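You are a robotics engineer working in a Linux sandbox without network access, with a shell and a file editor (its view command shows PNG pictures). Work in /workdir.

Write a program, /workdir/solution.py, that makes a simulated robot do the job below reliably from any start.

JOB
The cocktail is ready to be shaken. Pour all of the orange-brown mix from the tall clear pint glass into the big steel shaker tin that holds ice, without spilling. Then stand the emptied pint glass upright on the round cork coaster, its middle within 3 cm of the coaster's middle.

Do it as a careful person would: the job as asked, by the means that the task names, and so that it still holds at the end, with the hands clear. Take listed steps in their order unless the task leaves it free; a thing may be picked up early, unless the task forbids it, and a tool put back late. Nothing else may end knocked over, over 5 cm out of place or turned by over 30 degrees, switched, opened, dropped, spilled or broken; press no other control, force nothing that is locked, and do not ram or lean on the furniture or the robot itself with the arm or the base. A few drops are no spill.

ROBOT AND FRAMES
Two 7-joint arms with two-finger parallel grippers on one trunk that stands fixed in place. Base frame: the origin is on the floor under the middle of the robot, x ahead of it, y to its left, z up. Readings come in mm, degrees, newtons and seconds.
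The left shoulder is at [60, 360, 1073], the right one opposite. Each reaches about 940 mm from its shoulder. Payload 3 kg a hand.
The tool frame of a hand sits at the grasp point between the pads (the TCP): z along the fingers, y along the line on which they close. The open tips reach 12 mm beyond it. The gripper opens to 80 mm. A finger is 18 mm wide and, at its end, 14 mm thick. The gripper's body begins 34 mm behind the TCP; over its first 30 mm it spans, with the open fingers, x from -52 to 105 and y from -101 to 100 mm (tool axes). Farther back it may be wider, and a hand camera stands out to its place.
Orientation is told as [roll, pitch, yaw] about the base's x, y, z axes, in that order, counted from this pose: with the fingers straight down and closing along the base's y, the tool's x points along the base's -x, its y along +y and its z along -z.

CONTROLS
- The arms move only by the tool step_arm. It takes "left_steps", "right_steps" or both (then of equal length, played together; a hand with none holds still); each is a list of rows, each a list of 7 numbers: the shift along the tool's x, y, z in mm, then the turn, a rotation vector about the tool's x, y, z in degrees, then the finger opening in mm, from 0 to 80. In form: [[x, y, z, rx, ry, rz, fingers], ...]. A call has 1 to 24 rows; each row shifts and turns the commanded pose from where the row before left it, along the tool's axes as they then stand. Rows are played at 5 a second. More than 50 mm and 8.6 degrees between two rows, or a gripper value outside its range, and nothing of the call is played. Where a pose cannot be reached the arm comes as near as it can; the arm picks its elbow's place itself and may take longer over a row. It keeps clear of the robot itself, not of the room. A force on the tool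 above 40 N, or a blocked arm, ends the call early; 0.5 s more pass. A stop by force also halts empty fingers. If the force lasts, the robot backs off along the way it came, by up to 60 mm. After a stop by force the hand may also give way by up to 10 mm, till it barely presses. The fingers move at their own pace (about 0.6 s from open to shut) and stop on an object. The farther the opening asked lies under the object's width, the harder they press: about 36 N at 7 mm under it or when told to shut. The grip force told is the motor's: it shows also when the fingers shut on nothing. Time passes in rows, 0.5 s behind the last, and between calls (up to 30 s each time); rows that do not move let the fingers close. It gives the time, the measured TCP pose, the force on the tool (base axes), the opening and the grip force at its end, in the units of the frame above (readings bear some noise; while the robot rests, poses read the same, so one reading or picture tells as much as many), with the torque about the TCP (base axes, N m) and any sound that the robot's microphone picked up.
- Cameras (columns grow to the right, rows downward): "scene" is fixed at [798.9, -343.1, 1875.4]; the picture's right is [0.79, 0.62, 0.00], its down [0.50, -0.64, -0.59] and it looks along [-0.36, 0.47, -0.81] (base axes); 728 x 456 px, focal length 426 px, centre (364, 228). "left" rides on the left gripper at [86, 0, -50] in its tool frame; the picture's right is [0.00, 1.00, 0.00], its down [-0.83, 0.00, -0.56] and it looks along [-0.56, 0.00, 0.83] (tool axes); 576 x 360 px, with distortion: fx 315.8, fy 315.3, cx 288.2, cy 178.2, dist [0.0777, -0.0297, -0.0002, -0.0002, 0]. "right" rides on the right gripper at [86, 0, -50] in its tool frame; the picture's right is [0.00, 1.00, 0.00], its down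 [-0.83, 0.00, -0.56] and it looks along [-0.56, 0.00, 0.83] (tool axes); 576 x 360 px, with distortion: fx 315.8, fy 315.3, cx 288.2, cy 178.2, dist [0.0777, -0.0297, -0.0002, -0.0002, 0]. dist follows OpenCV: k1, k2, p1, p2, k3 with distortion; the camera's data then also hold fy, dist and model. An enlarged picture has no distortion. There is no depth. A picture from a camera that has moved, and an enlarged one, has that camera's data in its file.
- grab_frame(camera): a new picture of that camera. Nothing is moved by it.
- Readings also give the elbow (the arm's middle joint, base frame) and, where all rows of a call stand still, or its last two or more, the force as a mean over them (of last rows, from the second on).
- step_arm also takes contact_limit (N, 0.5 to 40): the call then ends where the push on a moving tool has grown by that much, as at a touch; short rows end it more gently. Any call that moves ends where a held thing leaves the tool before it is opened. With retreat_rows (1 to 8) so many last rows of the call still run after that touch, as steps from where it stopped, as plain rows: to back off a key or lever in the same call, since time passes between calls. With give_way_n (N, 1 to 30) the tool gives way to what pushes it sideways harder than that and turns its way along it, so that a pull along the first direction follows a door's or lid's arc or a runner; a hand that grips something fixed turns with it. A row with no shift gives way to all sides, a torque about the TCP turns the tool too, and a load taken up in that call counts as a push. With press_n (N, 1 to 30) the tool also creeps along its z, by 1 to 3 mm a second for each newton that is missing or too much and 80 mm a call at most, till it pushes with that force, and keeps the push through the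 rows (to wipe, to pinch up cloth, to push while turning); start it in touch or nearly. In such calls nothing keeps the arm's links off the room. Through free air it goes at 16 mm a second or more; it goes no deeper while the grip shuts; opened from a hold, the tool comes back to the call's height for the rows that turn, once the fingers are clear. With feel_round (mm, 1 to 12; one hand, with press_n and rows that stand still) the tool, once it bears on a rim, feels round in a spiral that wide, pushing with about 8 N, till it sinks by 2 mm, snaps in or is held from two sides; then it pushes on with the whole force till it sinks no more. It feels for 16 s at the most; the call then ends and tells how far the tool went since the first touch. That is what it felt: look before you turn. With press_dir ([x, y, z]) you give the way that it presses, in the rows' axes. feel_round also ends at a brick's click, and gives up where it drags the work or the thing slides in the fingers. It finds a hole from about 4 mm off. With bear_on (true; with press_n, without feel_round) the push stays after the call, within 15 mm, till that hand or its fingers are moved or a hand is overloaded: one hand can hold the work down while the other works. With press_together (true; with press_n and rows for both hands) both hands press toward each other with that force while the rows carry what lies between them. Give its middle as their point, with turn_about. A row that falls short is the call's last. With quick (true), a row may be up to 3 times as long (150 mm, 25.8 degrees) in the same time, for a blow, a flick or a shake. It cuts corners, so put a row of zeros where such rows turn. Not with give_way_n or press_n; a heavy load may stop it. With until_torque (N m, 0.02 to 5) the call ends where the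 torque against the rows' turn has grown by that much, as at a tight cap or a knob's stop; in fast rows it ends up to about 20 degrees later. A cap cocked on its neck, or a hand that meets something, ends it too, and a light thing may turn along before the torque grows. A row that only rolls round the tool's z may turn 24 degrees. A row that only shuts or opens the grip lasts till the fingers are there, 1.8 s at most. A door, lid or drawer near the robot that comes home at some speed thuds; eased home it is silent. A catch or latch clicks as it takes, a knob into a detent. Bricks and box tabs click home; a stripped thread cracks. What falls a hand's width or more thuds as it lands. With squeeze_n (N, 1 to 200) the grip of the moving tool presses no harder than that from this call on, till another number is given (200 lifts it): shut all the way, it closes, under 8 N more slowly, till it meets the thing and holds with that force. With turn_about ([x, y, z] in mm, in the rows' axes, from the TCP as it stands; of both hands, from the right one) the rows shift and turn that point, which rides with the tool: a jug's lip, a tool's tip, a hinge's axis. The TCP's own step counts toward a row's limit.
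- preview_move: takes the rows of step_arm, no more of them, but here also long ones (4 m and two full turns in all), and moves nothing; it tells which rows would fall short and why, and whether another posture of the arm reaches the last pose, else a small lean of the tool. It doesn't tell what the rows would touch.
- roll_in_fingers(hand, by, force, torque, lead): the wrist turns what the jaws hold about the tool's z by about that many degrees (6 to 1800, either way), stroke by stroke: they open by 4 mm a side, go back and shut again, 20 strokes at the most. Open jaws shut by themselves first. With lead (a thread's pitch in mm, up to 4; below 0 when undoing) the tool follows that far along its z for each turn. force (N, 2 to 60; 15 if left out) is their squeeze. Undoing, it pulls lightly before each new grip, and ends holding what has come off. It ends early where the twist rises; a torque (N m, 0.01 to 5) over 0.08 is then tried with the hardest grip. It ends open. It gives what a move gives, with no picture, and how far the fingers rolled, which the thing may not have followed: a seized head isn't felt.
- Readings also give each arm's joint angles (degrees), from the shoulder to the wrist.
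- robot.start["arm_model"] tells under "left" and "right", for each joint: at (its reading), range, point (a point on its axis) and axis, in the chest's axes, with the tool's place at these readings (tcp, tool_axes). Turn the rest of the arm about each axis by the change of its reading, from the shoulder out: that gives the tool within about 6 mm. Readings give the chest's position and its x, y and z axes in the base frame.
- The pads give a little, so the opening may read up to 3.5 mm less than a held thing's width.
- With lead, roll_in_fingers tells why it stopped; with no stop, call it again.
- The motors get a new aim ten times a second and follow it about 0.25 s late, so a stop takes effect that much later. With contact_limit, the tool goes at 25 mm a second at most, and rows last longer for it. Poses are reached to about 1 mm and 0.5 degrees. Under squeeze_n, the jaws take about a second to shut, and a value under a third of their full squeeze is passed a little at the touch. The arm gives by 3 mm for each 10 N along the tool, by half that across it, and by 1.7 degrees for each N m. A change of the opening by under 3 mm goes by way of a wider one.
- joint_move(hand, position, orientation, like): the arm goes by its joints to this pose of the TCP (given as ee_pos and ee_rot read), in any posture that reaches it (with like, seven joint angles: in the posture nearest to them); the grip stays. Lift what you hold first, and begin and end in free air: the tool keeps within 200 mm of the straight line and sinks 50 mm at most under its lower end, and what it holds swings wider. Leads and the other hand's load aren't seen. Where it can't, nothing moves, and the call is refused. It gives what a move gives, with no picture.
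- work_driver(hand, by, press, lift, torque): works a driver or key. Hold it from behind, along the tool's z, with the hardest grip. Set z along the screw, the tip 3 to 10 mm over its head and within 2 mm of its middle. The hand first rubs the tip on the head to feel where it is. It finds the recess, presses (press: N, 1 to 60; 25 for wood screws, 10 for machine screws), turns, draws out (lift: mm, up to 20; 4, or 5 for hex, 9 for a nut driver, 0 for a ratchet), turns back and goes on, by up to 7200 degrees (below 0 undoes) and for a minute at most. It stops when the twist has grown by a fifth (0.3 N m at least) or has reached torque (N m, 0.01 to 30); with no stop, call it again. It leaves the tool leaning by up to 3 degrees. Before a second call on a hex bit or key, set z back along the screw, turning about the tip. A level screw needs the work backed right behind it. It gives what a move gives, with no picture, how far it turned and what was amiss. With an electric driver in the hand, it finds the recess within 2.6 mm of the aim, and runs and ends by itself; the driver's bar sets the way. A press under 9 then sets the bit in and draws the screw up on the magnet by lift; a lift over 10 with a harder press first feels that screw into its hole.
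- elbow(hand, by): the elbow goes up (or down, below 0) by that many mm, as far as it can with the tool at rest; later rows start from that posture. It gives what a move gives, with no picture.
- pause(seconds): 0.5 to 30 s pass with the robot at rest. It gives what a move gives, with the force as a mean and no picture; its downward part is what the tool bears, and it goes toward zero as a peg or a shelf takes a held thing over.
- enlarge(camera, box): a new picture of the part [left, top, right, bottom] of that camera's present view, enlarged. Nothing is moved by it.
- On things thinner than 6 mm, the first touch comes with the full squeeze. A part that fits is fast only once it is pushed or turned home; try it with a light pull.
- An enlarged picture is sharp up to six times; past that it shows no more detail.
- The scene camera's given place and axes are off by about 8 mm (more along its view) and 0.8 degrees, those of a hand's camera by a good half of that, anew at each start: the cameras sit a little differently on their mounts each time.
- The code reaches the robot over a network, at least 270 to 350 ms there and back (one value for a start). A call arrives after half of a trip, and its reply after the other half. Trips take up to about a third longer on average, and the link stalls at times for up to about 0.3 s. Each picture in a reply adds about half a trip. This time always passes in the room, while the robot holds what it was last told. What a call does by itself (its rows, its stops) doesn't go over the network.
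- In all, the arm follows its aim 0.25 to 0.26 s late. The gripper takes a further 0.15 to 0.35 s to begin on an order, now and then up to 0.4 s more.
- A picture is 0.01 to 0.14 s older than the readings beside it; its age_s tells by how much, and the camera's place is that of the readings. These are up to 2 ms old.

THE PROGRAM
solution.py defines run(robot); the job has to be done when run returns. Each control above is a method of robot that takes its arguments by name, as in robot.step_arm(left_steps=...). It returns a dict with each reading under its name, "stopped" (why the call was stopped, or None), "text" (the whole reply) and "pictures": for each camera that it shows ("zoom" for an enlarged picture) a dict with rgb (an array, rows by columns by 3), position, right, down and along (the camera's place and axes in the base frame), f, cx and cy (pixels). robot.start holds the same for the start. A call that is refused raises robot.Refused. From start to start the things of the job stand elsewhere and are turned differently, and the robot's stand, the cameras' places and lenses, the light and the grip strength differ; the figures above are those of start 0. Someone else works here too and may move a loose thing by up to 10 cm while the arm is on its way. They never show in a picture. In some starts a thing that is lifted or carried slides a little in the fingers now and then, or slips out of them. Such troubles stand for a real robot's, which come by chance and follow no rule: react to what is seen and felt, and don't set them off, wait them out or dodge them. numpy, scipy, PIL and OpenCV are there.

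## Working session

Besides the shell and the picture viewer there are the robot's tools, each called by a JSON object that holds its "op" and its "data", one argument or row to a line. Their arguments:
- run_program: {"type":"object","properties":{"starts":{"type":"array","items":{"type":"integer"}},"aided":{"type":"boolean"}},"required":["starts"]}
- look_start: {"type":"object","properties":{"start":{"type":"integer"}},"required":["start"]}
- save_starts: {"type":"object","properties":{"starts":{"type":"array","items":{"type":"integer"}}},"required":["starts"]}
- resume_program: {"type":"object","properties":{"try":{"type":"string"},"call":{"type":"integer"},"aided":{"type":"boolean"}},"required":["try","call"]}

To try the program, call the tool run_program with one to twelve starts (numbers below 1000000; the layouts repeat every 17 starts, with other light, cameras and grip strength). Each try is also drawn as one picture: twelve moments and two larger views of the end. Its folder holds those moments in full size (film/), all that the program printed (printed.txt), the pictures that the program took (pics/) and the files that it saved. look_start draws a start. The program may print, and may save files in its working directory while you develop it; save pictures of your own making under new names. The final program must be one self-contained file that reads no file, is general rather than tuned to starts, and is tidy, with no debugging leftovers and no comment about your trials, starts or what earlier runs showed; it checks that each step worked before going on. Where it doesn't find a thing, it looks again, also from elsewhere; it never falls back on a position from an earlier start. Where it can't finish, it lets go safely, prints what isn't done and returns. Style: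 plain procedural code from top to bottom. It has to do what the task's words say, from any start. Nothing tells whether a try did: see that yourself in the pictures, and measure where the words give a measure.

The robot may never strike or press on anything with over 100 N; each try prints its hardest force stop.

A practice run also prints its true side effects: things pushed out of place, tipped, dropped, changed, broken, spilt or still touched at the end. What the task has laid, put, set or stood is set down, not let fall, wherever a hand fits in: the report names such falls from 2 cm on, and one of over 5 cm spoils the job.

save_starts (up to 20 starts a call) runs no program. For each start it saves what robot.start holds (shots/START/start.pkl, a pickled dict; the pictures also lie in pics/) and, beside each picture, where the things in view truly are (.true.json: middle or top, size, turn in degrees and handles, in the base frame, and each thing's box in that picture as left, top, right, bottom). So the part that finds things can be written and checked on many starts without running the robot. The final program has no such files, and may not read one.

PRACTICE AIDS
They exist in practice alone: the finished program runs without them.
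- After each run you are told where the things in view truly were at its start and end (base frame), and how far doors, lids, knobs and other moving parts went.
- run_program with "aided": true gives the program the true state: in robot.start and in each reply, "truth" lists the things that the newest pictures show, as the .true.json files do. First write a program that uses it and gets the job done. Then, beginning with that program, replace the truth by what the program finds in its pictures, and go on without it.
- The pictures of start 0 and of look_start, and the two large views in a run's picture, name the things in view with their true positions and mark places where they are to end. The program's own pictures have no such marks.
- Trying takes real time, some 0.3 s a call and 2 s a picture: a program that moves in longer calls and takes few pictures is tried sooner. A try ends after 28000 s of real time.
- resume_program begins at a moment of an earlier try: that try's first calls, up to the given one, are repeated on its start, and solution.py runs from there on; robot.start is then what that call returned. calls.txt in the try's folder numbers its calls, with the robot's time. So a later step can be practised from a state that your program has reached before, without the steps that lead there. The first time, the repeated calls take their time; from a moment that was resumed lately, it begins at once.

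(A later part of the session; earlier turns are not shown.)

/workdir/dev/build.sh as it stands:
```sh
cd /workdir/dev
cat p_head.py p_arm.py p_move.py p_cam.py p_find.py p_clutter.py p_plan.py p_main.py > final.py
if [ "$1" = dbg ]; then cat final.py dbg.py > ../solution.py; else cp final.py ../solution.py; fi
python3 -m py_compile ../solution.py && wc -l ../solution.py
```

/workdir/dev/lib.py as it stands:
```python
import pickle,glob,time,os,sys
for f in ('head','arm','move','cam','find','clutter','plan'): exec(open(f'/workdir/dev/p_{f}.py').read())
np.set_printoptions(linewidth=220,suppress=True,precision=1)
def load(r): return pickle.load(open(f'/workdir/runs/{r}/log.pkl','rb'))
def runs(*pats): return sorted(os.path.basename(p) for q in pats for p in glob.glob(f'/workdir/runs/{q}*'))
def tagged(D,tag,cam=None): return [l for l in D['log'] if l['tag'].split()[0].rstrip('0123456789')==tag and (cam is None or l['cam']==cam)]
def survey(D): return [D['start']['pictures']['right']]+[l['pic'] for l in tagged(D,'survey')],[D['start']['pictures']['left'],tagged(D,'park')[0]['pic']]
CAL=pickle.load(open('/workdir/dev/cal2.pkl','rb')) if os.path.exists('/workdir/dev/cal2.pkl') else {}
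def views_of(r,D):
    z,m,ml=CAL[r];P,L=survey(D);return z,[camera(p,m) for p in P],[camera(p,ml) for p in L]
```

{"op": "run_program", "data": {
  "starts": [2009,2010,2011,2012,2013,2014,2015,2016]
}}

```text
start 2009: the program ran to its end; ended at 267 s after 118 calls; force stops 0; side effects: none; picture: runs/026_start2009/film.png
truly, at the start (base frame, mm): pint mixing glass middle [660.0, 104.0, 983.0], turned -63.0 degrees; steel shaker tin middle [675.0, 265.0, 999.0], turned 90.0 degrees; coaster middle [607.0, -216.0, 913.0], turned -109.0 degrees; bottle cap middle [430.0, 478.0, 1163.0], turned 68.0 degrees; bottle cap middle [530.0, 528.0, 1206.0], turned 60.0 degrees
truly, at the end (base frame, mm): pint mixing glass middle [604.0, -211.0, 989.0], turned 96.0 degrees; steel shaker tin middle [675.0, 265.0, 999.0], turned 90.0 degrees; coaster middle [607.0, -216.0, 913.0], turned -109.0 degrees; bottle cap middle [530.0, 528.0, 1206.0], turned 60.0 degrees; bottle cap middle [430.0, 478.0, 1163.0], turned 68.0 degrees; syrup shot glass middle [481.0, -161.0, 943.0], turned 62.0 degrees; small rocks glass middle [434.0, -106.0, 949.0], turned 102.0 degrees; bottle cap middle [415.0, 588.0, 1136.0], turned 75.0 degrees; coil cocktail strainer middle [601.0, -387.0, 917.0], turned -89.0 degrees; small rocks glass middle [438.0, -295.0, 949.0], turned 120.0 degrees; ice cube middle [657.0, 242.0, 1040.0], turned -133.0 degrees; ice cube middle [689.0, 243.0, 1008.0], turned -48.0 degrees; ice cube middle [647.0, 265.0, 1034.0], turned -155.0 degrees; ice cube middle [666.0, 271.0, 1049.0], turned 169.0 degrees
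The mix is in the tin and the glass stands on the coaster.

start 2010: the program ran to its end; ended at 224 s after 99 calls; force stops 0; side effects: none; picture: runs/026_start2010/film.png
truly, at the start (base frame, mm): pint mixing glass middle [399.0, 75.0, 983.0], turned -43.0 degrees; steel shaker tin middle [625.0, 265.0, 999.0], turned 90.0 degrees; coaster middle [639.0, -24.0, 913.0], turned 137.0 degrees; bottle cap middle [380.0, 478.0, 1163.0], turned 68.0 degrees; bottle cap middle [480.0, 528.0, 1206.0], turned 60.0 degrees; bottle cap middle [365.0, 588.0, 1136.0], turned 75.0 degrees; ice cube middle [617.0, 269.0, 1049.0], turned 173.0 degrees; ice cube middle [607.0, 242.0, 1040.0], turned -134.0 degrees
truly, at the end (base frame, mm): pint mixing glass middle [639.0, -24.0, 989.0], turned -79.0 degrees; steel shaker tin middle [625.0, 265.0, 999.0], turned 90.0 degrees; coaster middle [639.0, -24.0, 913.0], turned 137.0 degrees; bottle cap middle [480.0, 528.0, 1206.0], turned 60.0 degrees; bottle cap middle [380.0, 478.0, 1163.0], turned 68.0 degrees; bottle cap middle [365.0, 588.0, 1136.0], turned 75.0 degrees; ice cube middle [607.0, 242.0, 1040.0], turned -133.0 degrees; syrup shot glass middle [431.0, -161.0, 943.0], turned 62.0 degrees; bottle cap middle [490.0, 650.0, 1116.0], turned 70.0 degrees; ice cube middle [639.0, 243.0, 1008.0], turned -48.0 degrees; ice cube middle [616.0, 271.0, 1048.0], turned 171.0 degrees; ice cube middle [597.0, 265.0, 1034.0], turned -155.0 degrees; ice cube middle [631.0, 269.0, 1029.0], turned 42.0 degrees; small rocks glass middle [384.0, -106.0, 949.0], turned 102.0 degrees; ice cube middle [651.0, 269.0, 1019.0], turned 53.0 degrees; bottle cap middle [590.0, 565.0, 1061.0], turned 65.0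 degrees
The mix is in the tin and the glass stands on the coaster.

start 2011: the program ran to its end; ended at 237 s after 105 calls; force stops 0; side effects: none; picture: runs/026_start2011/film.png
truly, at the start (base frame, mm): pint mixing glass middle [701.0, 15.0, 983.0], turned -95.0 degrees; steel shaker tin middle [725.0, 215.0, 999.0], turned 90.0 degrees; coaster middle [733.0, -125.0, 913.0], turned 156.0 degrees; bottle cap middle [480.0, 428.0, 1163.0], turned 68.0 degrees
truly, at the end (base frame, mm): pint mixing glass middle [732.0, -127.0, 989.0], turned -78.0 degrees; steel shaker tin middle [725.0, 215.0, 999.0], turned 90.0 degrees; coaster middle [733.0, -124.0, 913.0], turned 156.0 degrees; bottle cap middle [580.0, 478.0, 1206.0], turned 60.0 degrees; bottle cap middle [480.0, 428.0, 1163.0], turned 68.0 degrees; bottle cap middle [465.0, 538.0, 1136.0], turned 75.0 degrees; syrup shot glass middle [531.0, -211.0, 943.0], turned 62.0 degrees; coil cocktail strainer middle [651.0, -437.0, 917.0], turned -89.0 degrees; bottle cap middle [590.0, 600.0, 1116.0], turned 70.0 degrees; small rocks glass middle [484.0, -156.0, 949.0], turned 102.0 degrees; small rocks glass middle [488.0, -345.0, 949.0], turned 120.0 degrees; ice cube middle [707.0, 192.0, 1040.0], turned -133.0 degrees; red bitter bottle middle [580.0, 478.0, 1061.0], turned 60.0 degrees; bottle cap middle [690.0, 515.0, 1061.0], turned 65.0 degrees; ice cube middle [739.0, 193.0, 1008.0], turned -48.0 degrees; tall dark rum bottle middle [480.0, 428.0, 1040.0], turned 68.0 degrees
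The mix is in the tin and the glass stands on the coaster.

start 2012: the program ran to its end; ended at 180 s after 77 calls; force stops 0; side effects: none; picture: runs/026_start2012/film.png
truly, at the start (base frame, mm): pint mixing glass middle [447.0, 50.0, 983.0], turned -173.0 degrees; steel shaker tin middle [675.0, 215.0, 999.0], turned 90.0 degrees; coaster middle [612.0, -123.0, 913.0], turned -18.0 degrees; bottle cap middle [430.0, 428.0, 1163.0], turned 68.0 degrees; bottle cap middle [530.0, 478.0, 1206.0], turned 60.0 degrees; bottle cap middle [415.0, 538.0, 1136.0], turned 75.0 degrees
truly, at the end (base frame, mm): pint mixing glass middle [613.0, -124.0, 989.0], turned -52.0 degrees; steel shaker tin middle [675.0, 215.0, 999.0], turned 90.0 degrees; coaster middle [612.0, -123.0, 913.0], turned -18.0 degrees; bottle cap middle [530.0, 478.0, 1206.0], turned 60.0 degrees; bottle cap middle [430.0, 428.0, 1163.0], turned 68.0 degrees; syrup shot glass middle [481.0, -211.0, 943.0], turned 62.0 degrees; bottle cap middle [415.0, 538.0, 1136.0], turned 75.0 degrees; small rocks glass middle [434.0, -156.0, 949.0], turned 102.0 degrees; bottle cap middle [540.0, 600.0, 1116.0], turned 70.0 degrees; coil cocktail strainer middle [601.0, -437.0, 917.0], turned -89.0 degrees; small rocks glass middle [438.0, -345.0, 949.0], turned 120.0 degrees; ice cube middle [657.0, 192.0, 1040.0], turned -133.0 degrees; bottle cap middle [640.0, 515.0, 1061.0], turned 65.0 degrees; red bitter bottle middle [530.0, 478.0, 1061.0], turned 60.0 degrees; ice cube middle [689.0, 193.0, 1008.0], turned -48.0 degrees; ice cube middle [667.0, 220.0, 1049.0], turned 171.0 degrees
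The mix is in the tin and the glass stands on the coaster.

start 2013: the program ran to its end; ended at 266 s after 105 calls; force stops 0; side effects: none; picture: runs/026_start2013/film.png
truly, at the start (base frame, mm): pint mixing glass middle [407.0, -36.0, 983.0], turned 44.0 degrees; steel shaker tin middle [675.0, 215.0, 999.0], turned 90.0 degrees; coaster middle [645.0, -204.0, 913.0], turned 166.0 degrees; bottle cap middle [430.0, 428.0, 1163.0], turned 68.0 degrees; bottle cap middle [530.0, 478.0, 1206.0], turned 60.0 degrees; ice cube middle [667.0, 220.0, 1049.0], turned 173.0 degrees; bottle cap middle [415.0, 538.0, 1136.0], turned 75.0 degrees; steel jigger middle [412.0, 298.0, 971.0], turned 90.0 degrees; tall dark rum bottle middle [430.0, 428.0, 1040.0], turned 68.0 degrees; lime shot glass middle [466.0, 214.0, 943.0], turned 60.0 degrees; ice cube middle [701.0, 219.0, 1019.0], turned 52.0 degrees; red bitter shot glass middle [505.0, 161.0, 943.0], turned 82.0 degrees; ice cube middle [688.0, 239.0, 1009.0], turned 69.0 degrees; ice cube middle [689.0, 193.0, 1008.0], turned -48.0 degrees; red bitter bottle middle [530.0, 478.0, 1061.0], turned 60.0 degrees
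truly, at the end (base frame, mm): pint mixing glass middle [644.0, -204.0, 989.0], turned -24.0 degrees; steel shaker tin middle [675.0, 215.0, 999.0], turned 90.0 degrees; coaster middle [645.0, -204.0, 913.0], turned 166.0 degrees; bottle cap middle [530.0, 478.0, 1206.0], turned 60.0 degrees; bottle cap middle [430.0, 428.0, 1163.0], turned 68.0 degrees; syrup shot glass middle [481.0, -211.0, 943.0], turned 62.0 degrees; bottle cap middle [415.0, 538.0, 1136.0], turned 75.0 degrees; small rocks glass middle [434.0, -156.0, 949.0], turned 102.0 degrees; ice cube middle [657.0, 192.0, 1040.0], turned -133.0 degrees; bottle cap middle [540.0, 600.0, 1116.0], turned 70.0 degrees; ice cube middle [689.0, 193.0, 1008.0], turned -48.0 degrees; ice cube middle [667.0, 220.0, 1049.0], turned 172.0 degrees; ice cube middle [647.0, 215.0, 1034.0], turned -155.0 degrees; ice cube middle [681.0, 219.0, 1029.0], turned 43.0 degrees; coil cocktail strainer middle [601.0, -437.0, 917.0], turned -89.0 degrees; small rocks glass middle [438.0, -345.0, 949.0], turned 120.0 degrees
truly, parts that move: glass cabinet drawer slides from 0 (shut) to 475 (open) mm: 0 at the start, 0 to 0 on the way, 0 at the end
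The mix is in the tin and the glass stands on the coaster.

start 2014: the program ran to its end; ended at 261 s after 103 calls; force stops 0; side effects: none; picture: runs/026_start2014/film.png
truly, at the start (base frame, mm): pint mixing glass middle [522.0, -34.0, 983.0], turned -101.0 degrees; steel shaker tin middle [675.0, 215.0, 999.0], turned 90.0 degrees; coaster middle [599.0, -193.0, 913.0], turned -117.0 degrees; bottle cap middle [430.0, 428.0, 1163.0], turned 68.0 degrees; bottle cap middle [530.0, 478.0, 1206.0], turned 60.0 degrees; syrup shot glass middle [481.0, -211.0, 943.0], turned 62.0 degrees; small rocks glass middle [434.0, -156.0, 949.0], turned 102.0 degrees; bottle cap middle [415.0, 538.0, 1136.0], turned 75.0 degrees; ice cube middle [667.0, 219.0, 1049.0], turned 173.0 degrees; ice cube middle [657.0, 192.0, 1040.0], turned -134.0 degrees; small rocks glass middle [438.0, -345.0, 949.0], turned 120.0 degrees
truly, at the end (base frame, mm): pint mixing glass middle [603.0, -194.0, 989.0], turned -161.0 degrees; steel shaker tin middle [675.0, 215.0, 999.0], turned 90.0 degrees; coaster middle [599.0, -193.0, 913.0], turned -117.0 degrees; bottle cap middle [530.0, 478.0, 1206.0], turned 60.0 degrees; syrup shot glass middle [481.0, -211.0, 943.0], turned 62.0 degrees; small rocks glass middle [434.0, -156.0, 949.0], turned 102.0 degrees; bottle cap middle [415.0, 538.0, 1136.0], turned 75.0 degrees; ice cube middle [657.0, 192.0, 1040.0], turned -133.0 degrees; bottle cap middle [540.0, 600.0, 1116.0], turned 70.0 degrees; ice cube middle [647.0, 215.0, 1034.0], turned -155.0 degrees; ice cube middle [667.0, 220.0, 1049.0], turned 172.0 degrees; ice cube middle [689.0, 193.0, 1008.0], turned -48.0 degrees; small rocks glass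 middle [438.0, -345.0, 949.0], turned 120.0 degrees; ice cube middle [681.0, 219.0, 1029.0], turned 43.0 degrees; red bitter shot glass middle [505.0, 161.0, 943.0], turned 82.0 degrees; ice cube middle [701.0, 219.0, 1019.0], turned 53.0 degrees
The mix is in the tin and the glass stands on the coaster.

start 2015: the program ran to its end; ended at 181 s after 77 calls; force stops 0; side effects: none; picture: runs/026_start2015/film.png
truly, at the start (base frame, mm): pint mixing glass middle [437.0, 42.0, 983.0], turned 34.0 degrees; steel shaker tin middle [675.0, 215.0, 999.0], turned 90.0 degrees; coaster middle [595.0, 26.0, 913.0], turned 34.0 degrees; bottle cap middle [530.0, 478.0, 1206.0], turned 60.0 degrees; bottle cap middle [430.0, 428.0, 1163.0], turned 68.0 degrees; bottle cap middle [415.0, 538.0, 1136.0], turned 75.0 degrees; ice cube middle [667.0, 220.0, 1049.0], turned 173.0 degrees; ice cube middle [647.0, 215.0, 1034.0], turned -155.0 degrees; ice cube middle [659.0, 241.0, 1034.0], turned 122.0 degrees; ice cube middle [657.0, 192.0, 1040.0], turned -134.0 degrees; bottle cap middle [540.0, 600.0, 1116.0], turned 70.0 degrees; tall dark rum bottle middle [430.0, 428.0, 1040.0], turned 68.0 degrees; red bitter bottle middle [530.0, 478.0, 1061.0], turned 60.0 degrees; ice cube middle [681.0, 219.0, 1029.0], turned 40.0 degrees; bottle cap middle [640.0, 515.0, 1061.0], turned 65.0 degrees
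truly, at the end (base frame, mm): pint mixing glass middle [595.0, 27.0, 989.0], turned 169.0 degrees; steel shaker tin middle [675.0, 215.0, 999.0], turned 90.0 degrees; coaster middle [595.0, 26.0, 913.0], turned 34.0 degrees; bottle cap middle [530.0, 478.0, 1206.0], turned 60.0 degrees; ice cube middle [657.0, 192.0, 1040.0], turned -133.0 degrees; ice cube middle [666.0, 221.0, 1049.0], turned 172.0 degrees; bottle cap middle [430.0, 428.0, 1163.0], turned 68.0 degrees; ice cube middle [647.0, 215.0, 1034.0], turned -155.0 degrees; ice cube middle [689.0, 193.0, 1008.0], turned -48.0 degrees; ice cube middle [681.0, 219.0, 1029.0], turned 42.0 degrees; ice cube middle [701.0, 219.0, 1019.0], turned 53.0 degrees; bottle cap middle [415.0, 538.0, 1136.0], turned 75.0 degrees; red bitter shot glass middle [505.0, 161.0, 943.0], turned 82.0 degrees; bottle cap middle [540.0, 600.0, 1116.0], turned 70.0 degrees; small rocks glass middle [434.0, -156.0, 949.0], turned 102.0 degrees; syrup shot glass middle [481.0, -211.0, 943.0], turned 62.0 degrees
The mix is in the tin and the glass stands on the coaster.

start 2016: the program ran to its end; ended at 211 s after 93 calls; force stops 0; side effects: none; picture: runs/026_start2016/film.png
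truly, at the start (base frame, mm): pint mixing glass middle [607.0, 92.0, 983.0], turned -170.0 degrees; steel shaker tin middle [675.0, 215.0, 999.0], turned 90.0 degrees; coaster middle [572.0, -54.0, 913.0], turned -111.0 degrees; bottle cap middle [430.0, 428.0, 1163.0], turned 68.0 degrees; bottle cap middle [530.0, 478.0, 1206.0], turned 60.0 degrees; bottle cap middle [415.0, 538.0, 1136.0], turned 75.0 degrees; small rocks glass middle [434.0, -156.0, 949.0], turned 102.0 degrees
truly, at the end (base frame, mm): pint mixing glass middle [571.0, -52.0, 989.0], turned 57.0 degrees; steel shaker tin middle [675.0, 215.0, 999.0], turned 90.0 degrees; coaster middle [572.0, -54.0, 913.0], turned -111.0 degrees; bottle cap middle [530.0, 478.0, 1206.0], turned 60.0 degrees; bottle cap middle [430.0, 428.0, 1163.0], turned 68.0 degrees; ice cube middle [657.0, 192.0, 1040.0], turned -132.0 degrees; ice cube middle [647.0, 215.0, 1034.0], turned -155.0 degrees; ice cube middle [666.0, 221.0, 1048.0], turned 171.0 degrees; red bitter shot glass middle [505.0, 161.0, 943.0], turned 82.0 degrees; small rocks glass middle [434.0, -156.0, 949.0], turned 102.0 degrees; ice cube middle [689.0, 193.0, 1008.0], turned -49.0 degrees; ice cube middle [681.0, 219.0, 1028.0], turned 43.0 degrees; bottle cap middle [415.0, 538.0, 1136.0], turned 75.0 degrees; syrup shot glass middle [481.0, -211.0, 943.0], turned 62.0 degrees; ice cube middle [701.0, 219.0, 1019.0], turned 53.0 degrees; lime shot glass middle [466.0, 214.0, 943.0], turned 60.0 degrees
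The mix is in the tin and the glass stands on the coaster.
```

```bash
cd /workdir; python3 dev/brief.py 026
```

```text
start2009 <79.7> g0.56 t0.96 c0.84 H(60,32) R32 g0.96 r1.11 e[-0.6,0.05,-0.01] <78.3> NO_lift touch H(60,31) R31 g0.95 r1.1 e[-0.21,-0.05,1.39] <75.4> <75.9> t0.7 r1.48 mix t0.66 t0.94 <75.1> r1.34 empty <73.8> H(240,4) R9 c0.54 touch g0.77 c0.72 | clear 52 margin 17
start2010 g0.87 t0.86 c0.87 H(110,26) R26 g0.97 r1.33 e[-1.0,-0.14,-0.68] <75.4> t0.73 r1.47 mix t0.71 r1.41 empty H(95,38) R38 c0.48 touch g0.79 c0.71 | clear 50 margin 17
start2011 g0.69 t0.88 c0.84 H(55,25) R26 g0.93 r1.22 e[-0.99,0.68,0.13] <75.7> <74.9> t0.57 r1.3 mix t0.63 <74.3> r1.18 empty H(90,27) <73.8> R27 c0.53 touch g0.7 c0.72 | clear 53 margin 17
start2012 g0.85 t0.86 c0.83 H(320,32) R32 g0.97 r0.97 e[0.96,-1.31,-0.62] <76.0> t0.63 r1.39 mix t0.63 r1.29 empty H(105,37) R37 c0.49 touch g0.97 c0.68 | clear 53 margin 17
start2013 g0.81 t0.99 c0.83 H(300,32) R32 g0.96 r1.0 e[0.83,-0.98,-0.04] <75.7> <79.3> NO_lift <78.0> touch H(300,32) R32 g0.89 r1.05 e[0.74,-0.65,0.56] <76.0> <79.0> NO_lift touch H(300,32) R32 g0.94 r1.04 e[1.14,-1.05,0.06] <75.5> t0.81 r1.35 mix t0.68 <74.6> r1.27 empty H(260,30) R30 c0.49 touch g0.8 c0.74 | clear 115 margin 26
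start2014 g0.73 t1.05 c0.86 H(290,25) R25 g0.79 r1.01 e[0.21,-0.75,0.1] <75.0> NO_lift touch H(290,25) R25 g0.79 r1.04 e[-1.37,-0.32,0.4] <79.4> NO_lift touch H(290,26) R26 g0.78 r0.98 e[-0.98,0.06,0.8] <75.4> <74.5> <74.1> t0.76 <73.1> r1.42 mix t0.71 r1.32 empty H(255,16) <72.4> R16 c0.42 <71.4> touch g0.54 c0.78 | clear 115 margin 22
start2015 g0.81 t0.82 c0.91 H(315,32) R32 g0.95 r1.12 e[0.3,1.07,0.45] <75.9> t0.7 r1.36 mix t0.66 r1.31 empty H(100,32) R19 c0.48 touch g0.82 c0.66 | clear 55 margin 18
start2016 g0.69 t0.86 c0.9 H(55,29) R29 g0.95 r1.08 e[-0.08,0.58,0.4] <75.7> t0.67 r1.31 mix t0.65 r1.23 empty H(290,20) R20 c0.36 touch g0.86 c0.66 | clear 57 margin 22
```

```bash
cd /workdir; cat > dev/t22.py <<'E'
exec(open('dev/lib.py').read())
import re
for r in runs(*sys.argv[1:]):
    D=load(r);L=[l for l in open(f'runs/{r}/log.txt').read().splitlines() if l[0]!='#'];z=D['job']['counter']
    ra=[round(float(l['job']['rim_ahead']),1) for l in D['log'] if 'rim_ahead' in l['job']][-1]
    k=max(i for i,l in enumerate(L) if ' set_down ' in l)
    gap=float(re.search(r'gap ([\d.]+)',L[k-3])[1]);g0=D['job']['gap']
    A=open(f'runs/{r}/log.txt').read().splitlines()
    tz=float(re.search(r', ([\d.]+)\]\) ->',L[k-1])[1])-z-86
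    print(r[4:],'rim_ahead',ra,'sag %.1f'%((gap-g0)/.19),'release at %.1f'%tz,L[k-3][-60:-40])
E
timeout 250 python3 dev/t22.py 026 025 019
```

```text
start109 rim_ahead 4.6 sag -3.7 release at -11.0 ose now lies on the 
start110 rim_ahead 3.9 sag -0.5 release at -11.0 ose now lies on the 
start111 rim_ahead 5.3 sag -10.5 release at -11.0 ose now lies on the 
start112 rim_ahead 10.9 sag 4.7 release at -11.0 ose now lies on the 
start113 rim_ahead 4.6 sag 0.0 release at -11.0 ose now lies on the 
start122 rim_ahead 6.0 sag 0.0 release at -11.0 ose now lies on the 
start124 rim_ahead 6.7 sag 0.0 release at -11.0 ose now lies on the 
start125 rim_ahead 6.7 sag 0.0 release at -11.0 ose now lies on the 
start2003 rim_ahead 15.1 sag -7.9 release at -11.0 ose now lies on the 
start2009 rim_ahead 8.8 sag -8.4 release at -11.0 ose now lies on the 
start2010 rim_ahead 7.4 sag 0.0 release at -11.0 ose now lies on the 
start2011 rim_ahead 2.5 sag -10.0 release at -11.0 ose now lies on the 
start2012 rim_ahead 4.6 sag 0.0 release at -11.0 ose now lies on the 
start2013 rim_ahead 3.2 sag -4.7 release at -11.0 ose now lies on the 
start2014 rim_ahead 17.2 sag -22.1 release at -20.4 ose now lies on the 
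start2015 rim_ahead 6.7 sag -0.5 release at -11.0 ose now lies on the 
start2016 rim_ahead 3.9 sag 0.0 release at -11.0 ose now lies on the 
```

```bash
cd /workdir; for r in 025_start2003 026_start2014 024_start2003; do grep -E "fit_rim|look_into" runs/$r/log.txt | tail -4 | cut -c1-110; done; python3 - <<'E'
exec(open('dev/lib.py').read())
ims=[]
for r in('025_start2003','026_start2014','026_start2010'):
    D=load(r);z=[l for l in D['log'] if l['cam']=='look_closely'];c=[l for l in D['log'] if l['cam']=='right'][-3]
    ims.append(np.hstack([z[0]['pic']['rgb'][:,100:500],z[1]['pic']['rgb'][:,100:500],c['pic']['rgb']]))
cv2.imwrite('dev/v.png',np.vstack(ims)[...,::-1])
E
```

```text
126.5 fit_rim [627.39, 123.47, 1163.42] -> [[635.5, 125.76, 1162.21], 1.33]
126.5 look_into_glass  -> True gap 75.4 err [-1.16, -0.04, 0.29] F [0.5, -0.6, -3.2] q [46, 13, -4, 113, -128,
138.7 fit_rim [618.56, 123.39, 1162.21] -> [[627.42, 125.49, 1161.58], 1.27]
138.7 look_into_glass  -> False gap 75.4 err [-1.61, 1.27, -0.51] F [0.0, 0.3, -4.8] q [49, 12, -6, 114, -128,
200.9 fit_rim [676.38, 176.57, 1165.51] -> [[687.57, 177.7, 1167.33], 1.42]
200.9 look_into_glass  -> True gap 73.1 err [-1.13, 0.62, 0.14] F [0.4, 0.0, -4.7] q [37, 24, 5, 98, -127, 45,
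213.9 fit_rim [666.94, 169.94, 1163.98] -> [[678.13, 171.02, 1165.81], 1.32]
213.9 look_into_glass  -> False gap 73.0 err [-0.68, 0.56, 1.23] F [-0.6, -1.0, -3.3] q [38, 22, 4, 101, -127,
163.3 fit_rim [626.81, 123.02, 1164.69] -> [[626.88, 122.68, 1165.3], 1.44]
163.3 look_into_glass  -> True gap 75.5 err [-1.35, 0.53, 1.48] F [0.7, -0.1, -5.0] q [-24, 36, 76, 117, -142,
175.4 fit_rim [628.51, 122.49, 1164.59] -> [[628.65, 121.81, 1165.8], 1.27]
175.4 look_into_glass  -> False gap 75.5 err [0.08, 0.82, 2.01] F [0.0, 0.0, -3.4] q [-24, 35, 76, 117, -141, Traceback (most recent call last):
  File "<stdin>", line 5, in <module>
    return _nx.concatenate(arrs, 1, dtype=dtype, casting=casting)
           ~~~~~~~~~~~~~~~^^^^^^^^^^^^^^^^^^^^^^^^^^^^^^^^^^^^^^^
ValueError: all the input array dimensions except for the concatenation axis must match exactly, but along dimension 0, the array at index 0 has size 358 and the array at index 2 has size 360
```

View /workdir/dev/v.png

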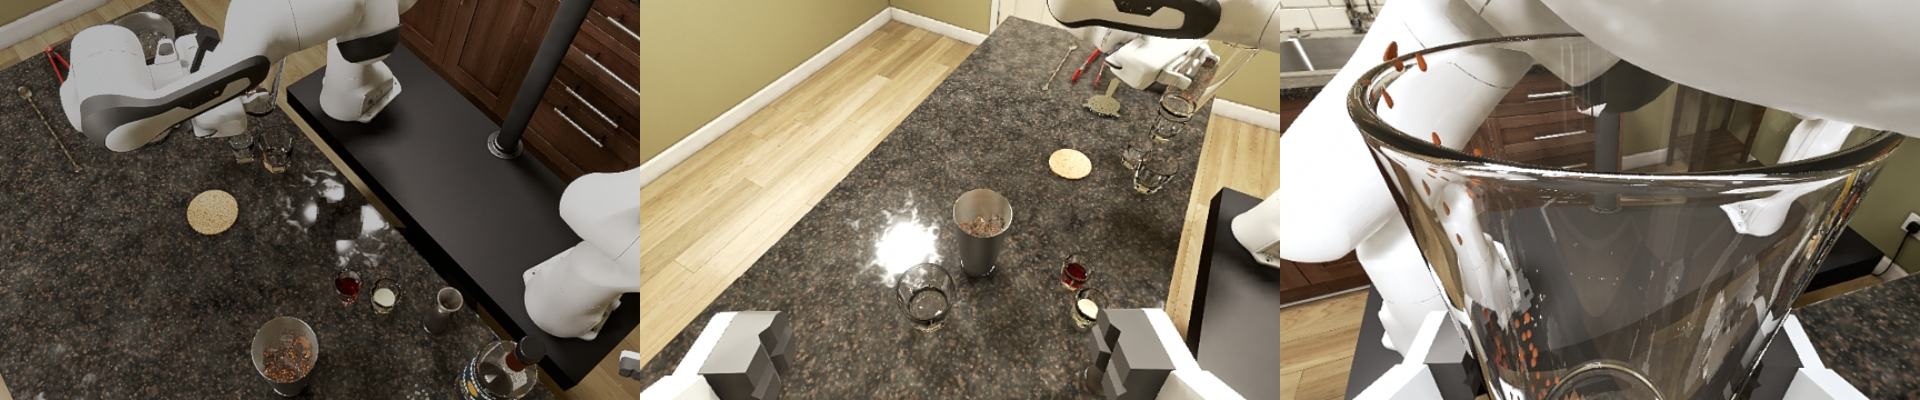

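```bash
cd /workdir; python3 - <<'E'
exec(open('dev/lib.py').read())
ims=[]
for r in('025_start2003','026_start2014','026_start2010'):
    D=load(r);z=[l for l in D['log'] if l['cam']=='look_closely'];c=[l for l in D['log'] if l['cam']=='right'][-3]
    ims.append(np.hstack([z[0]['pic']['rgb'][:340,100:500],c['pic']['rgb'][:340]]))
cv2.imwrite('dev/v.png',np.vstack(ims)[...,::-1])
E
```

```text
(no output)
```

View /workdir/dev/v.png

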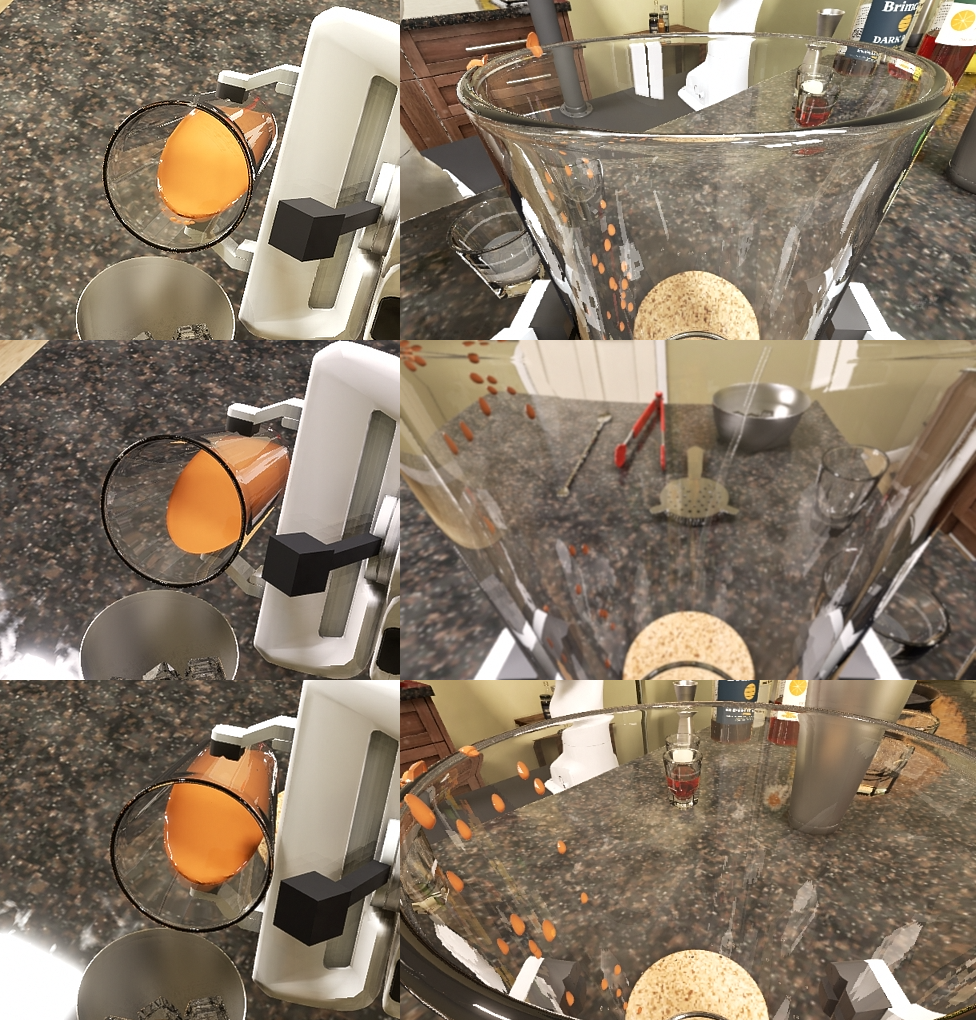

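```bash
cd /workdir; sh dev/build.sh; rm -rf __pycache__; cp solution.py dev/final_v2.py; md5sum solution.py; awk 'length>120' solution.py | wc -l; grep -n -i -E "debug|trial|LOG|say\(|pickle|truth" solution.py
```

```text
913 ../solution.py
09af19696670a83cbeda8492ebcd50e4  solution.py
0
427:    return np.log(colours.mean(-1) + 15)
```

{"op": "run_program", "data": {
  "starts": [3000,3001,3002,3003,3004,3005,3006,3007,3008]
}}

```text
start 3000: the program ran to its end; ended at 167 s after 69 calls; force stops 0; side effects: none; picture: runs/027_start3000/film.png
truly, at the start (base frame, mm): pint mixing glass middle [522.0, -34.0, 983.0], turned -101.0 degrees; steel shaker tin middle [675.0, 215.0, 999.0], turned 90.0 degrees; coaster middle [599.0, -193.0, 913.0], turned -117.0 degrees; bottle cap middle [430.0, 428.0, 1163.0], turned 68.0 degrees; bottle cap middle [530.0, 478.0, 1206.0], turned 60.0 degrees; ice cube middle [667.0, 220.0, 1049.0], turned 173.0 degrees; ice cube middle [657.0, 192.0, 1040.0], turned -134.0 degrees; bottle cap middle [415.0, 538.0, 1136.0], turned 75.0 degrees; steel jigger middle [412.0, 298.0, 971.0], turned 90.0 degrees
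truly, at the end (base frame, mm): pint mixing glass middle [597.0, -193.0, 989.0], turned -158.0 degrees; steel shaker tin middle [675.0, 215.0, 999.0], turned 90.0 degrees; coaster middle [599.0, -193.0, 913.0], turned -117.0 degrees; syrup shot glass middle [481.0, -211.0, 943.0], turned 62.0 degrees; small rocks glass middle [434.0, -156.0, 949.0], turned 102.0 degrees; ice cube middle [657.0, 192.0, 1040.0], turned -133.0 degrees; bottle cap middle [540.0, 600.0, 1116.0], turned 70.0 degrees; ice cube middle [647.0, 215.0, 1034.0], turned -155.0 degrees; ice cube middle [667.0, 220.0, 1049.0], turned 172.0 degrees; ice cube middle [689.0, 193.0, 1008.0], turned -48.0 degrees; small rocks glass middle [438.0, -345.0, 949.0], turned 120.0 degrees; ice cube middle [681.0, 219.0, 1029.0], turned 42.0 degrees; red bitter shot glass middle [505.0, 161.0, 943.0], turned 82.0 degrees; ice cube middle [701.0, 219.0, 1019.0], turned 53.0 degrees; ice cube middle [660.0, 241.0, 1034.0], turned 120.0 degrees; coil cocktail strainer middle [601.0, -437.0, 917.0], turned -89.0 degrees
The mix is in the tin and the glass stands on the coaster.

start 3001: the program ran to its end; ended at 176 s after 77 calls; force stops 0; side effects: none; picture: runs/027_start3001/film.png
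truly, at the start (base frame, mm): pint mixing glass middle [437.0, 42.0, 983.0], turned 34.0 degrees; steel shaker tin middle [675.0, 215.0, 999.0], turned 90.0 degrees; coaster middle [595.0, 26.0, 913.0], turned 34.0 degrees; bottle cap middle [430.0, 428.0, 1163.0], turned 68.0 degrees; bottle cap middle [530.0, 478.0, 1206.0], turned 60.0 degrees; bottle cap middle [415.0, 538.0, 1136.0], turned 75.0 degrees; tall dark rum bottle middle [430.0, 428.0, 1040.0], turned 68.0 degrees
truly, at the end (base frame, mm): pint mixing glass middle [594.0, 24.0, 989.0], turned 173.0 degrees; steel shaker tin middle [675.0, 215.0, 999.0], turned 90.0 degrees; coaster middle [595.0, 26.0, 913.0], turned 34.0 degrees; bottle cap middle [530.0, 478.0, 1206.0], turned 60.0 degrees; ice cube middle [657.0, 192.0, 1040.0], turned -133.0 degrees; ice cube middle [667.0, 220.0, 1049.0], turned 171.0 degrees; bottle cap middle [430.0, 428.0, 1163.0], turned 68.0 degrees; ice cube middle [647.0, 215.0, 1034.0], turned -155.0 degrees; ice cube middle [689.0, 193.0, 1008.0], turned -48.0 degrees; ice cube middle [681.0, 219.0, 1029.0], turned 42.0 degrees; ice cube middle [701.0, 219.0, 1019.0], turned 53.0 degrees; ice cube middle [660.0, 241.0, 1034.0], turned 117.0 degrees; bottle cap middle [415.0, 538.0, 1136.0], turned 75.0 degrees; red bitter shot glass middle [505.0, 161.0, 943.0], turned 82.0 degrees; bottle cap middle [540.0, 600.0, 1116.0], turned 70.0 degrees; small rocks glass middle [434.0, -156.0, 949.0], turned 102.0 degrees
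The mix is in the tin and the glass stands on the coaster.

start 3002: the program ran to its end; ended at 213 s after 96 calls; force stops 0; side effects: none; picture: runs/027_start3002/film.png
truly, at the start (base frame, mm): pint mixing glass middle [607.0, 92.0, 983.0], turned -170.0 degrees; steel shaker tin middle [675.0, 215.0, 999.0], turned 90.0 degrees; coaster middle [572.0, -54.0, 913.0], turned -111.0 degrees; bottle cap middle [530.0, 478.0, 1206.0], turned 60.0 degrees; ice cube middle [667.0, 220.0, 1049.0], turned 173.0 degrees; ice cube middle [647.0, 215.0, 1034.0], turned -155.0 degrees; ice cube middle [657.0, 192.0, 1040.0], turned -134.0 degrees; ice cube middle [659.0, 241.0, 1034.0], turned 122.0 degrees; ice cube middle [681.0, 219.0, 1029.0], turned 40.0 degrees; ice cube middle [701.0, 219.0, 1019.0], turned 52.0 degrees; ice cube middle [675.0, 214.0, 1007.0], turned 43.0 degrees; ice cube middle [688.0, 239.0, 1009.0], turned 69.0 degrees; ice cube middle [689.0, 193.0, 1008.0], turned -48.0 degrees; red bitter bottle middle [530.0, 478.0, 1061.0], turned 60.0 degrees; tall dark rum bottle middle [430.0, 428.0, 1040.0], turned 68.0 degrees; bottle cap middle [640.0, 515.0, 1061.0], turned 65.0 degrees
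truly, at the end (base frame, mm): pint mixing glass middle [572.0, -55.0, 989.0], turned 62.0 degrees; steel shaker tin middle [675.0, 215.0, 999.0], turned 90.0 degrees; coaster middle [572.0, -54.0, 913.0], turned -111.0 degrees; ice cube middle [657.0, 192.0, 1040.0], turned -133.0 degrees; small rocks glass middle [434.0, -156.0, 949.0], turned 102.0 degrees; ice cube middle [647.0, 215.0, 1034.0], turned -155.0 degrees; red bitter shot glass middle [505.0, 161.0, 943.0], turned 82.0 degrees; ice cube middle [666.0, 221.0, 1049.0], turned 172.0 degrees; syrup shot glass middle [481.0, -211.0, 943.0], turned 62.0 degrees; ice cube middle [689.0, 193.0, 1008.0], turned -48.0 degrees; ice cube middle [681.0, 219.0, 1029.0], turned 42.0 degrees; ice cube middle [662.0, 242.0, 1034.0], turned 116.0 degrees; ice cube middle [675.0, 214.0, 1007.0], turned 44.0 degrees; ice cube middle [701.0, 219.0, 1019.0], turned 53.0 degrees; lime shot glass middle [466.0, 214.0, 943.0], turned 60.0 degrees; ice cube middle [688.0, 239.0, 1009.0], turned 69.0 degrees
The mix is in the tin and the glass stands on the coaster.

start 3003: the program ran to its end; ended at 209 s after 87 calls; force stops 0; side effects: none; picture: runs/027_start3003/film.png
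truly, at the start (base frame, mm): pint mixing glass middle [459.0, 52.0, 983.0], turned -13.0 degrees; steel shaker tin middle [725.0, 165.0, 999.0], turned 90.0 degrees; coaster middle [700.0, -144.0, 913.0], turned -119.0 degrees; bottle cap middle [580.0, 428.0, 1206.0], turned 60.0 degrees; bottle cap middle [480.0, 378.0, 1163.0], turned 68.0 degrees; bottle cap middle [465.0, 488.0, 1136.0], turned 75.0 degrees; bottle cap middle [590.0, 550.0, 1116.0], turned 70.0 degrees; red bitter bottle middle [580.0, 428.0, 1061.0], turned 60.0 degrees; bottle cap middle [690.0, 465.0, 1061.0], turned 65.0 degrees; tall dark rum bottle middle [480.0, 378.0, 1040.0], turned 68.0 degrees; ice cube middle [717.0, 169.0, 1049.0], turned 173.0 degrees; ice cube middle [709.0, 190.0, 1034.0], turned 122.0 degrees; ice cube middle [697.0, 165.0, 1034.0], turned -155.0 degrees; ice cube middle [707.0, 142.0, 1040.0], turned -134.0 degrees; simple syrup bottle middle [465.0, 488.0, 1026.0], turned 75.0 degrees; steel jigger middle [462.0, 247.0, 971.0], turned 90.0 degrees
truly, at the end (base frame, mm): pint mixing glass middle [701.0, -144.0, 989.0], turned -64.0 degrees; steel shaker tin middle [725.0, 165.0, 999.0], turned 90.0 degrees; coaster middle [700.0, -144.0, 913.0], turned -119.0 degrees; bottle cap middle [580.0, 428.0, 1206.0], turned 60.0 degrees; bottle cap middle [480.0, 378.0, 1163.0], turned 68.0 degrees; ice cube middle [707.0, 142.0, 1040.0], turned -133.0 degrees; ice cube middle [697.0, 165.0, 1034.0], turned -155.0 degrees; ice cube middle [717.0, 170.0, 1049.0], turned 172.0 degrees; bottle cap middle [465.0, 488.0, 1136.0], turned 75.0 degrees; ice cube middle [739.0, 143.0, 1008.0], turned -48.0 degrees; ice cube middle [731.0, 169.0, 1029.0], turned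 42.0 degrees; small rocks glass middle [484.0, -206.0, 949.0], turned 102.0 degrees; syrup shot glass middle [531.0, -261.0, 943.0], turned 62.0 degrees; ice cube middle [751.0, 168.0, 1019.0], turned 53.0 degrees; red bitter shot glass middle [555.0, 111.0, 943.0], turned 82.0 degrees; bottle cap middle [590.0, 550.0, 1116.0], turned 70.0 degrees
The mix is in the tin and the glass stands on the coaster.

start 3004: the program ran to its end; ended at 260 s after 113 calls; force stops 0; side effects: none; picture: runs/027_start3004/film.png
truly, at the start (base frame, mm): pint mixing glass middle [632.0, 38.0, 983.0], turned -144.0 degrees; steel shaker tin middle [675.0, 215.0, 999.0], turned 90.0 degrees; coaster middle [602.0, -216.0, 913.0], turned -47.0 degrees; bottle cap middle [430.0, 428.0, 1163.0], turned 68.0 degrees; bottle cap middle [530.0, 478.0, 1206.0], turned 60.0 degrees; bottle cap middle [415.0, 538.0, 1136.0], turned 75.0 degrees; ice cube middle [667.0, 220.0, 1049.0], turned 173.0 degrees; ice cube middle [647.0, 215.0, 1034.0], turned -155.0 degrees; ice cube middle [657.0, 192.0, 1040.0], turned -134.0 degrees; ice cube middle [659.0, 241.0, 1034.0], turned 122.0 degrees; steel jigger middle [412.0, 298.0, 971.0], turned 90.0 degrees; tall dark rum bottle middle [430.0, 428.0, 1040.0], turned 68.0 degrees; ice cube middle [659.0, 193.0, 1018.0], turned -45.0 degrees
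truly, at the end (base frame, mm): pint mixing glass middle [602.0, -213.0, 989.0], turned 46.0 degrees; steel shaker tin middle [675.0, 215.0, 999.0], turned 90.0 degrees; coaster middle [602.0, -217.0, 913.0], turned -47.0 degrees; bottle cap middle [530.0, 478.0, 1206.0], turned 60.0 degrees; bottle cap middle [430.0, 428.0, 1163.0], turned 68.0 degrees; syrup shot glass middle [481.0, -211.0, 943.0], turned 62.0 degrees; small rocks glass middle [434.0, -156.0, 949.0], turned 102.0 degrees; bottle cap middle [415.0, 538.0, 1136.0], turned 75.0 degrees; small rocks glass middle [438.0, -345.0, 949.0], turned 120.0 degrees; ice cube middle [657.0, 192.0, 1040.0], turned -133.0 degrees; coil cocktail strainer middle [601.0, -437.0, 917.0], turned -89.0 degrees; ice cube middle [647.0, 215.0, 1034.0], turned -155.0 degrees; ice cube middle [689.0, 193.0, 1008.0], turned -48.0 degrees; ice cube middle [666.0, 221.0, 1049.0], turned 172.0 degrees; ice cube middle [681.0, 219.0, 1029.0], turned 42.0 degrees; red bitter shot glass middle [505.0, 161.0, 943.0], turned 82.0 degrees
The mix is in the tin and the glass stands on the coaster.

start 3005: the program ran to its end; ended at 174 s after 70 calls; force stops 0; side effects: none; picture: runs/027_start3005/film.png
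truly, at the start (base frame, mm): pint mixing glass middle [433.0, 33.0, 983.0], turned -75.0 degrees; steel shaker tin middle [725.0, 265.0, 999.0], turned 90.0 degrees; coaster middle [606.0, 47.0, 913.0], turned 38.0 degrees; bottle cap middle [480.0, 478.0, 1163.0], turned 68.0 degrees; bottle cap middle [580.0, 528.0, 1206.0], turned 60.0 degrees; small rocks glass middle [484.0, -106.0, 949.0], turned 102.0 degrees; syrup shot glass middle [531.0, -161.0, 943.0], turned 62.0 degrees
truly, at the end (base frame, mm): pint mixing glass middle [609.0, 48.0, 989.0], turned -84.0 degrees; steel shaker tin middle [725.0, 265.0, 999.0], turned 90.0 degrees; coaster middle [606.0, 47.0, 913.0], turned 38.0 degrees; bottle cap middle [580.0, 528.0, 1206.0], turned 60.0 degrees; bottle cap middle [480.0, 478.0, 1163.0], turned 68.0 degrees; ice cube middle [707.0, 242.0, 1040.0], turned -133.0 degrees; red bitter shot glass middle [555.0, 211.0, 943.0], turned 82.0 degrees; small rocks glass middle [484.0, -106.0, 949.0], turned 102.0 degrees; ice cube middle [717.0, 270.0, 1049.0], turned 171.0 degrees; lime shot glass middle [515.0, 264.0, 943.0], turned 60.0 degrees; ice cube middle [739.0, 243.0, 1008.0], turned -48.0 degrees; bottle cap middle [465.0, 588.0, 1136.0], turned 75.0 degrees; syrup shot glass middle [531.0, -161.0, 943.0], turned 62.0 degrees; ice cube middle [751.0, 269.0, 1019.0], turned 53.0 degrees; steel jigger middle [462.0, 348.0, 971.0], turned 90.0 degrees; bottle cap middle [590.0, 650.0, 1116.0], turned 70.0 degrees
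truly, parts that move: glass cabinet drawer slides from 0 (shut) to 475 (open) mm: 0 at the start, 0 to 0 on the way, 0 at the end
The mix is in the tin and the glass stands on the coaster.

start 3006: the program ran to its end; ended at 221 s after 99 calls; force stops 0; side effects: none; picture: runs/027_start3006/film.png
truly, at the start (base frame, mm): pint mixing glass middle [365.0, 46.0, 983.0], turned 4.0 degrees; steel shaker tin middle [625.0, 165.0, 999.0], turned 90.0 degrees; coaster middle [556.0, -186.0, 913.0], turned -30.0 degrees; bottle cap middle [385.0, 378.0, 1164.0], turned 81.0 degrees; bottle cap middle [480.0, 428.0, 1206.0], turned 60.0 degrees; ice cube middle [617.0, 169.0, 1049.0], turned 173.0 degrees; ice cube middle [607.0, 142.0, 1040.0], turned -134.0 degrees
truly, at the end (base frame, mm): pint mixing glass middle [558.0, -185.0, 989.0], turned 13.0 degrees; steel shaker tin middle [625.0, 165.0, 999.0], turned 90.0 degrees; coaster middle [556.0, -186.0, 913.0], turned -31.0 degrees; bottle cap middle [480.0, 428.0, 1206.0], turned 60.0 degrees; syrup shot glass middle [431.0, -261.0, 943.0], turned 62.0 degrees; small rocks glass middle [384.0, -206.0, 949.0], turned 102.0 degrees; coil cocktail strainer middle [551.0, -487.0, 917.0], turned -89.0 degrees; small rocks glass middle [388.0, -395.0, 949.0], turned 120.0 degrees; bottle cap middle [590.0, 465.0, 1061.0], turned 65.0 degrees; ice cube middle [607.0, 142.0, 1040.0], turned -133.0 degrees; red bitter bottle middle [480.0, 428.0, 1061.0], turned 60.0 degrees; ice cube middle [639.0, 143.0, 1008.0], turned -48.0 degrees; ice cube middle [616.0, 171.0, 1049.0], turned 171.0 degrees; ice cube middle [597.0, 165.0, 1034.0], turned -155.0 degrees; ice cube middle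 [631.0, 169.0, 1029.0], turned 42.0 degrees
truly, parts that move: glass cabinet drawer slides from 0 (shut) to 475 (open) mm: 0 at the start, 0 to 0 on the way, 0 at the end; bar tool cabinet drawer slides from 0 (shut) to 475 (open) mm: 0 at the start, 0 to 0 on the way, 0 at the end
The mix is in the tin and the glass stands on the coaster.

start 3007: the program ran to its end; ended at 159 s after 65 calls; force stops 0; side effects: none; picture: runs/027_start3007/film.png
truly, at the start (base frame, mm): pint mixing glass middle [524.0, -33.0, 983.0], turned -88.0 degrees; steel shaker tin middle [725.0, 215.0, 999.0], turned 90.0 degrees; coaster middle [716.0, -143.0, 913.0], turned 33.0 degrees; bottle cap middle [480.0, 428.0, 1163.0], turned 68.0 degrees
truly, at the end (base frame, mm): pint mixing glass middle [718.0, -143.0, 989.0], turned -110.0 degrees; steel shaker tin middle [725.0, 215.0, 999.0], turned 90.0 degrees; coaster middle [716.0, -143.0, 913.0], turned 33.0 degrees; bottle cap middle [580.0, 478.0, 1206.0], turned 60.0 degrees; ice cube middle [707.0, 192.0, 1040.0], turned -132.0 degrees; syrup shot glass middle [531.0, -211.0, 943.0], turned 62.0 degrees; ice cube middle [717.0, 220.0, 1049.0], turned 171.0 degrees; ice cube middle [739.0, 193.0, 1008.0], turned -48.0 degrees; ice cube middle [731.0, 219.0, 1029.0], turned 42.0 degrees; ice cube middle [751.0, 219.0, 1019.0], turned 53.0 degrees; red bitter shot glass middle [555.0, 161.0, 943.0], turned 82.0 degrees; small rocks glass middle [488.0, -345.0, 949.0], turned 120.0 degrees; coil cocktail strainer middle [651.0, -437.0, 917.0], turned -89.0 degrees; red bitter bottle middle [580.0, 478.0, 1061.0], turned 60.0 degrees; bottle cap middle [690.0, 515.0, 1061.0], turned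 65.0 degrees; lime shot glass middle [516.0, 214.0, 943.0], turned 60.0 degrees
truly, parts that move: glass cabinet drawer slides from 0 (shut) to 475 (open) mm: 0 at the start, 0 to 0 on the way, 0 at the end; bar tool cabinet drawer slides from 0 (shut) to 475 (open) mm: 0 at the start, 0 to 0 on the way, 0 at the end
The mix is in the tin and the glass stands on the coaster.

start 3008: the program ran to its end; ended at 245 s after 109 calls; force stops 0; side effects: none; picture: runs/027_start3008/film.png
truly, at the start (base frame, mm): pint mixing glass middle [528.0, 37.0, 983.0], turned -131.0 degrees; steel shaker tin middle [625.0, 215.0, 999.0], turned 90.0 degrees; coaster middle [609.0, -254.0, 913.0], turned -72.0 degrees; bottle cap middle [380.0, 428.0, 1163.0], turned 68.0 degrees; ice cube middle [617.0, 219.0, 1049.0], turned 173.0 degrees; ice cube middle [607.0, 192.0, 1040.0], turned -134.0 degrees; ice cube middle [609.0, 240.0, 1034.0], turned 122.0 degrees; ice cube middle [631.0, 219.0, 1029.0], turned 40.0 degrees; ice cube middle [651.0, 218.0, 1019.0], turned 52.0 degrees; ice cube middle [638.0, 239.0, 1009.0], turned 69.0 degrees; ice cube middle [639.0, 193.0, 1008.0], turned -48.0 degrees; steel jigger middle [362.0, 297.0, 971.0], turned 90.0 degrees; tall dark rum bottle middle [380.0, 428.0, 1040.0], turned 68.0 degrees; lime shot glass middle [416.0, 214.0, 943.0], turned 60.0 degrees; red bitter shot glass middle [455.0, 161.0, 943.0], turned 82.0 degrees; small rocks glass middle [388.0, -345.0, 949.0], turned 120.0 degrees
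truly, at the end (base frame, mm): pint mixing glass middle [529.0, 37.0, 983.0], turned -131.0 degrees; steel shaker tin middle [625.0, 215.0, 999.0], turned 90.0 degrees; coaster middle [609.0, -254.0, 913.0], turned -72.0 degrees; bottle cap middle [480.0, 478.0, 1206.0], turned 60.0 degrees; ice cube middle [607.0, 192.0, 1040.0], turned -133.0 degrees; ice cube middle [616.0, 222.0, 1048.0], turned 171.0 degrees; ice cube middle [639.0, 193.0, 1008.0], turned -49.0 degrees; bottle cap middle [380.0, 428.0, 1163.0], turned 68.0 degrees; red bitter shot glass middle [455.0, 161.0, 943.0], turned 82.0 degrees; small rocks glass middle [384.0, -156.0, 949.0], turned 102.0 degrees; bottle cap middle [365.0, 538.0, 1136.0], turned 75.0 degrees; syrup shot glass middle [431.0, -211.0, 943.0], turned 62.0 degrees; bottle cap middle [490.0, 600.0, 1116.0], turned 70.0 degrees; lime shot glass middle [416.0, 214.0, 943.0], turned 60.0 degrees; bottle cap middle [590.0, 515.0, 1061.0], turned 65.0 degrees; red bitter bottle middle [480.0, 478.0, 1061.0], turned 60.0 degrees
truly, parts that move: glass cabinet drawer slides from 0 (shut) to 475 (open) mm: 0 at the start, 0 to 0 on the way, 0 at the end
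Not done: standing the glass on the coaster (the coaster is not to be seen).
```

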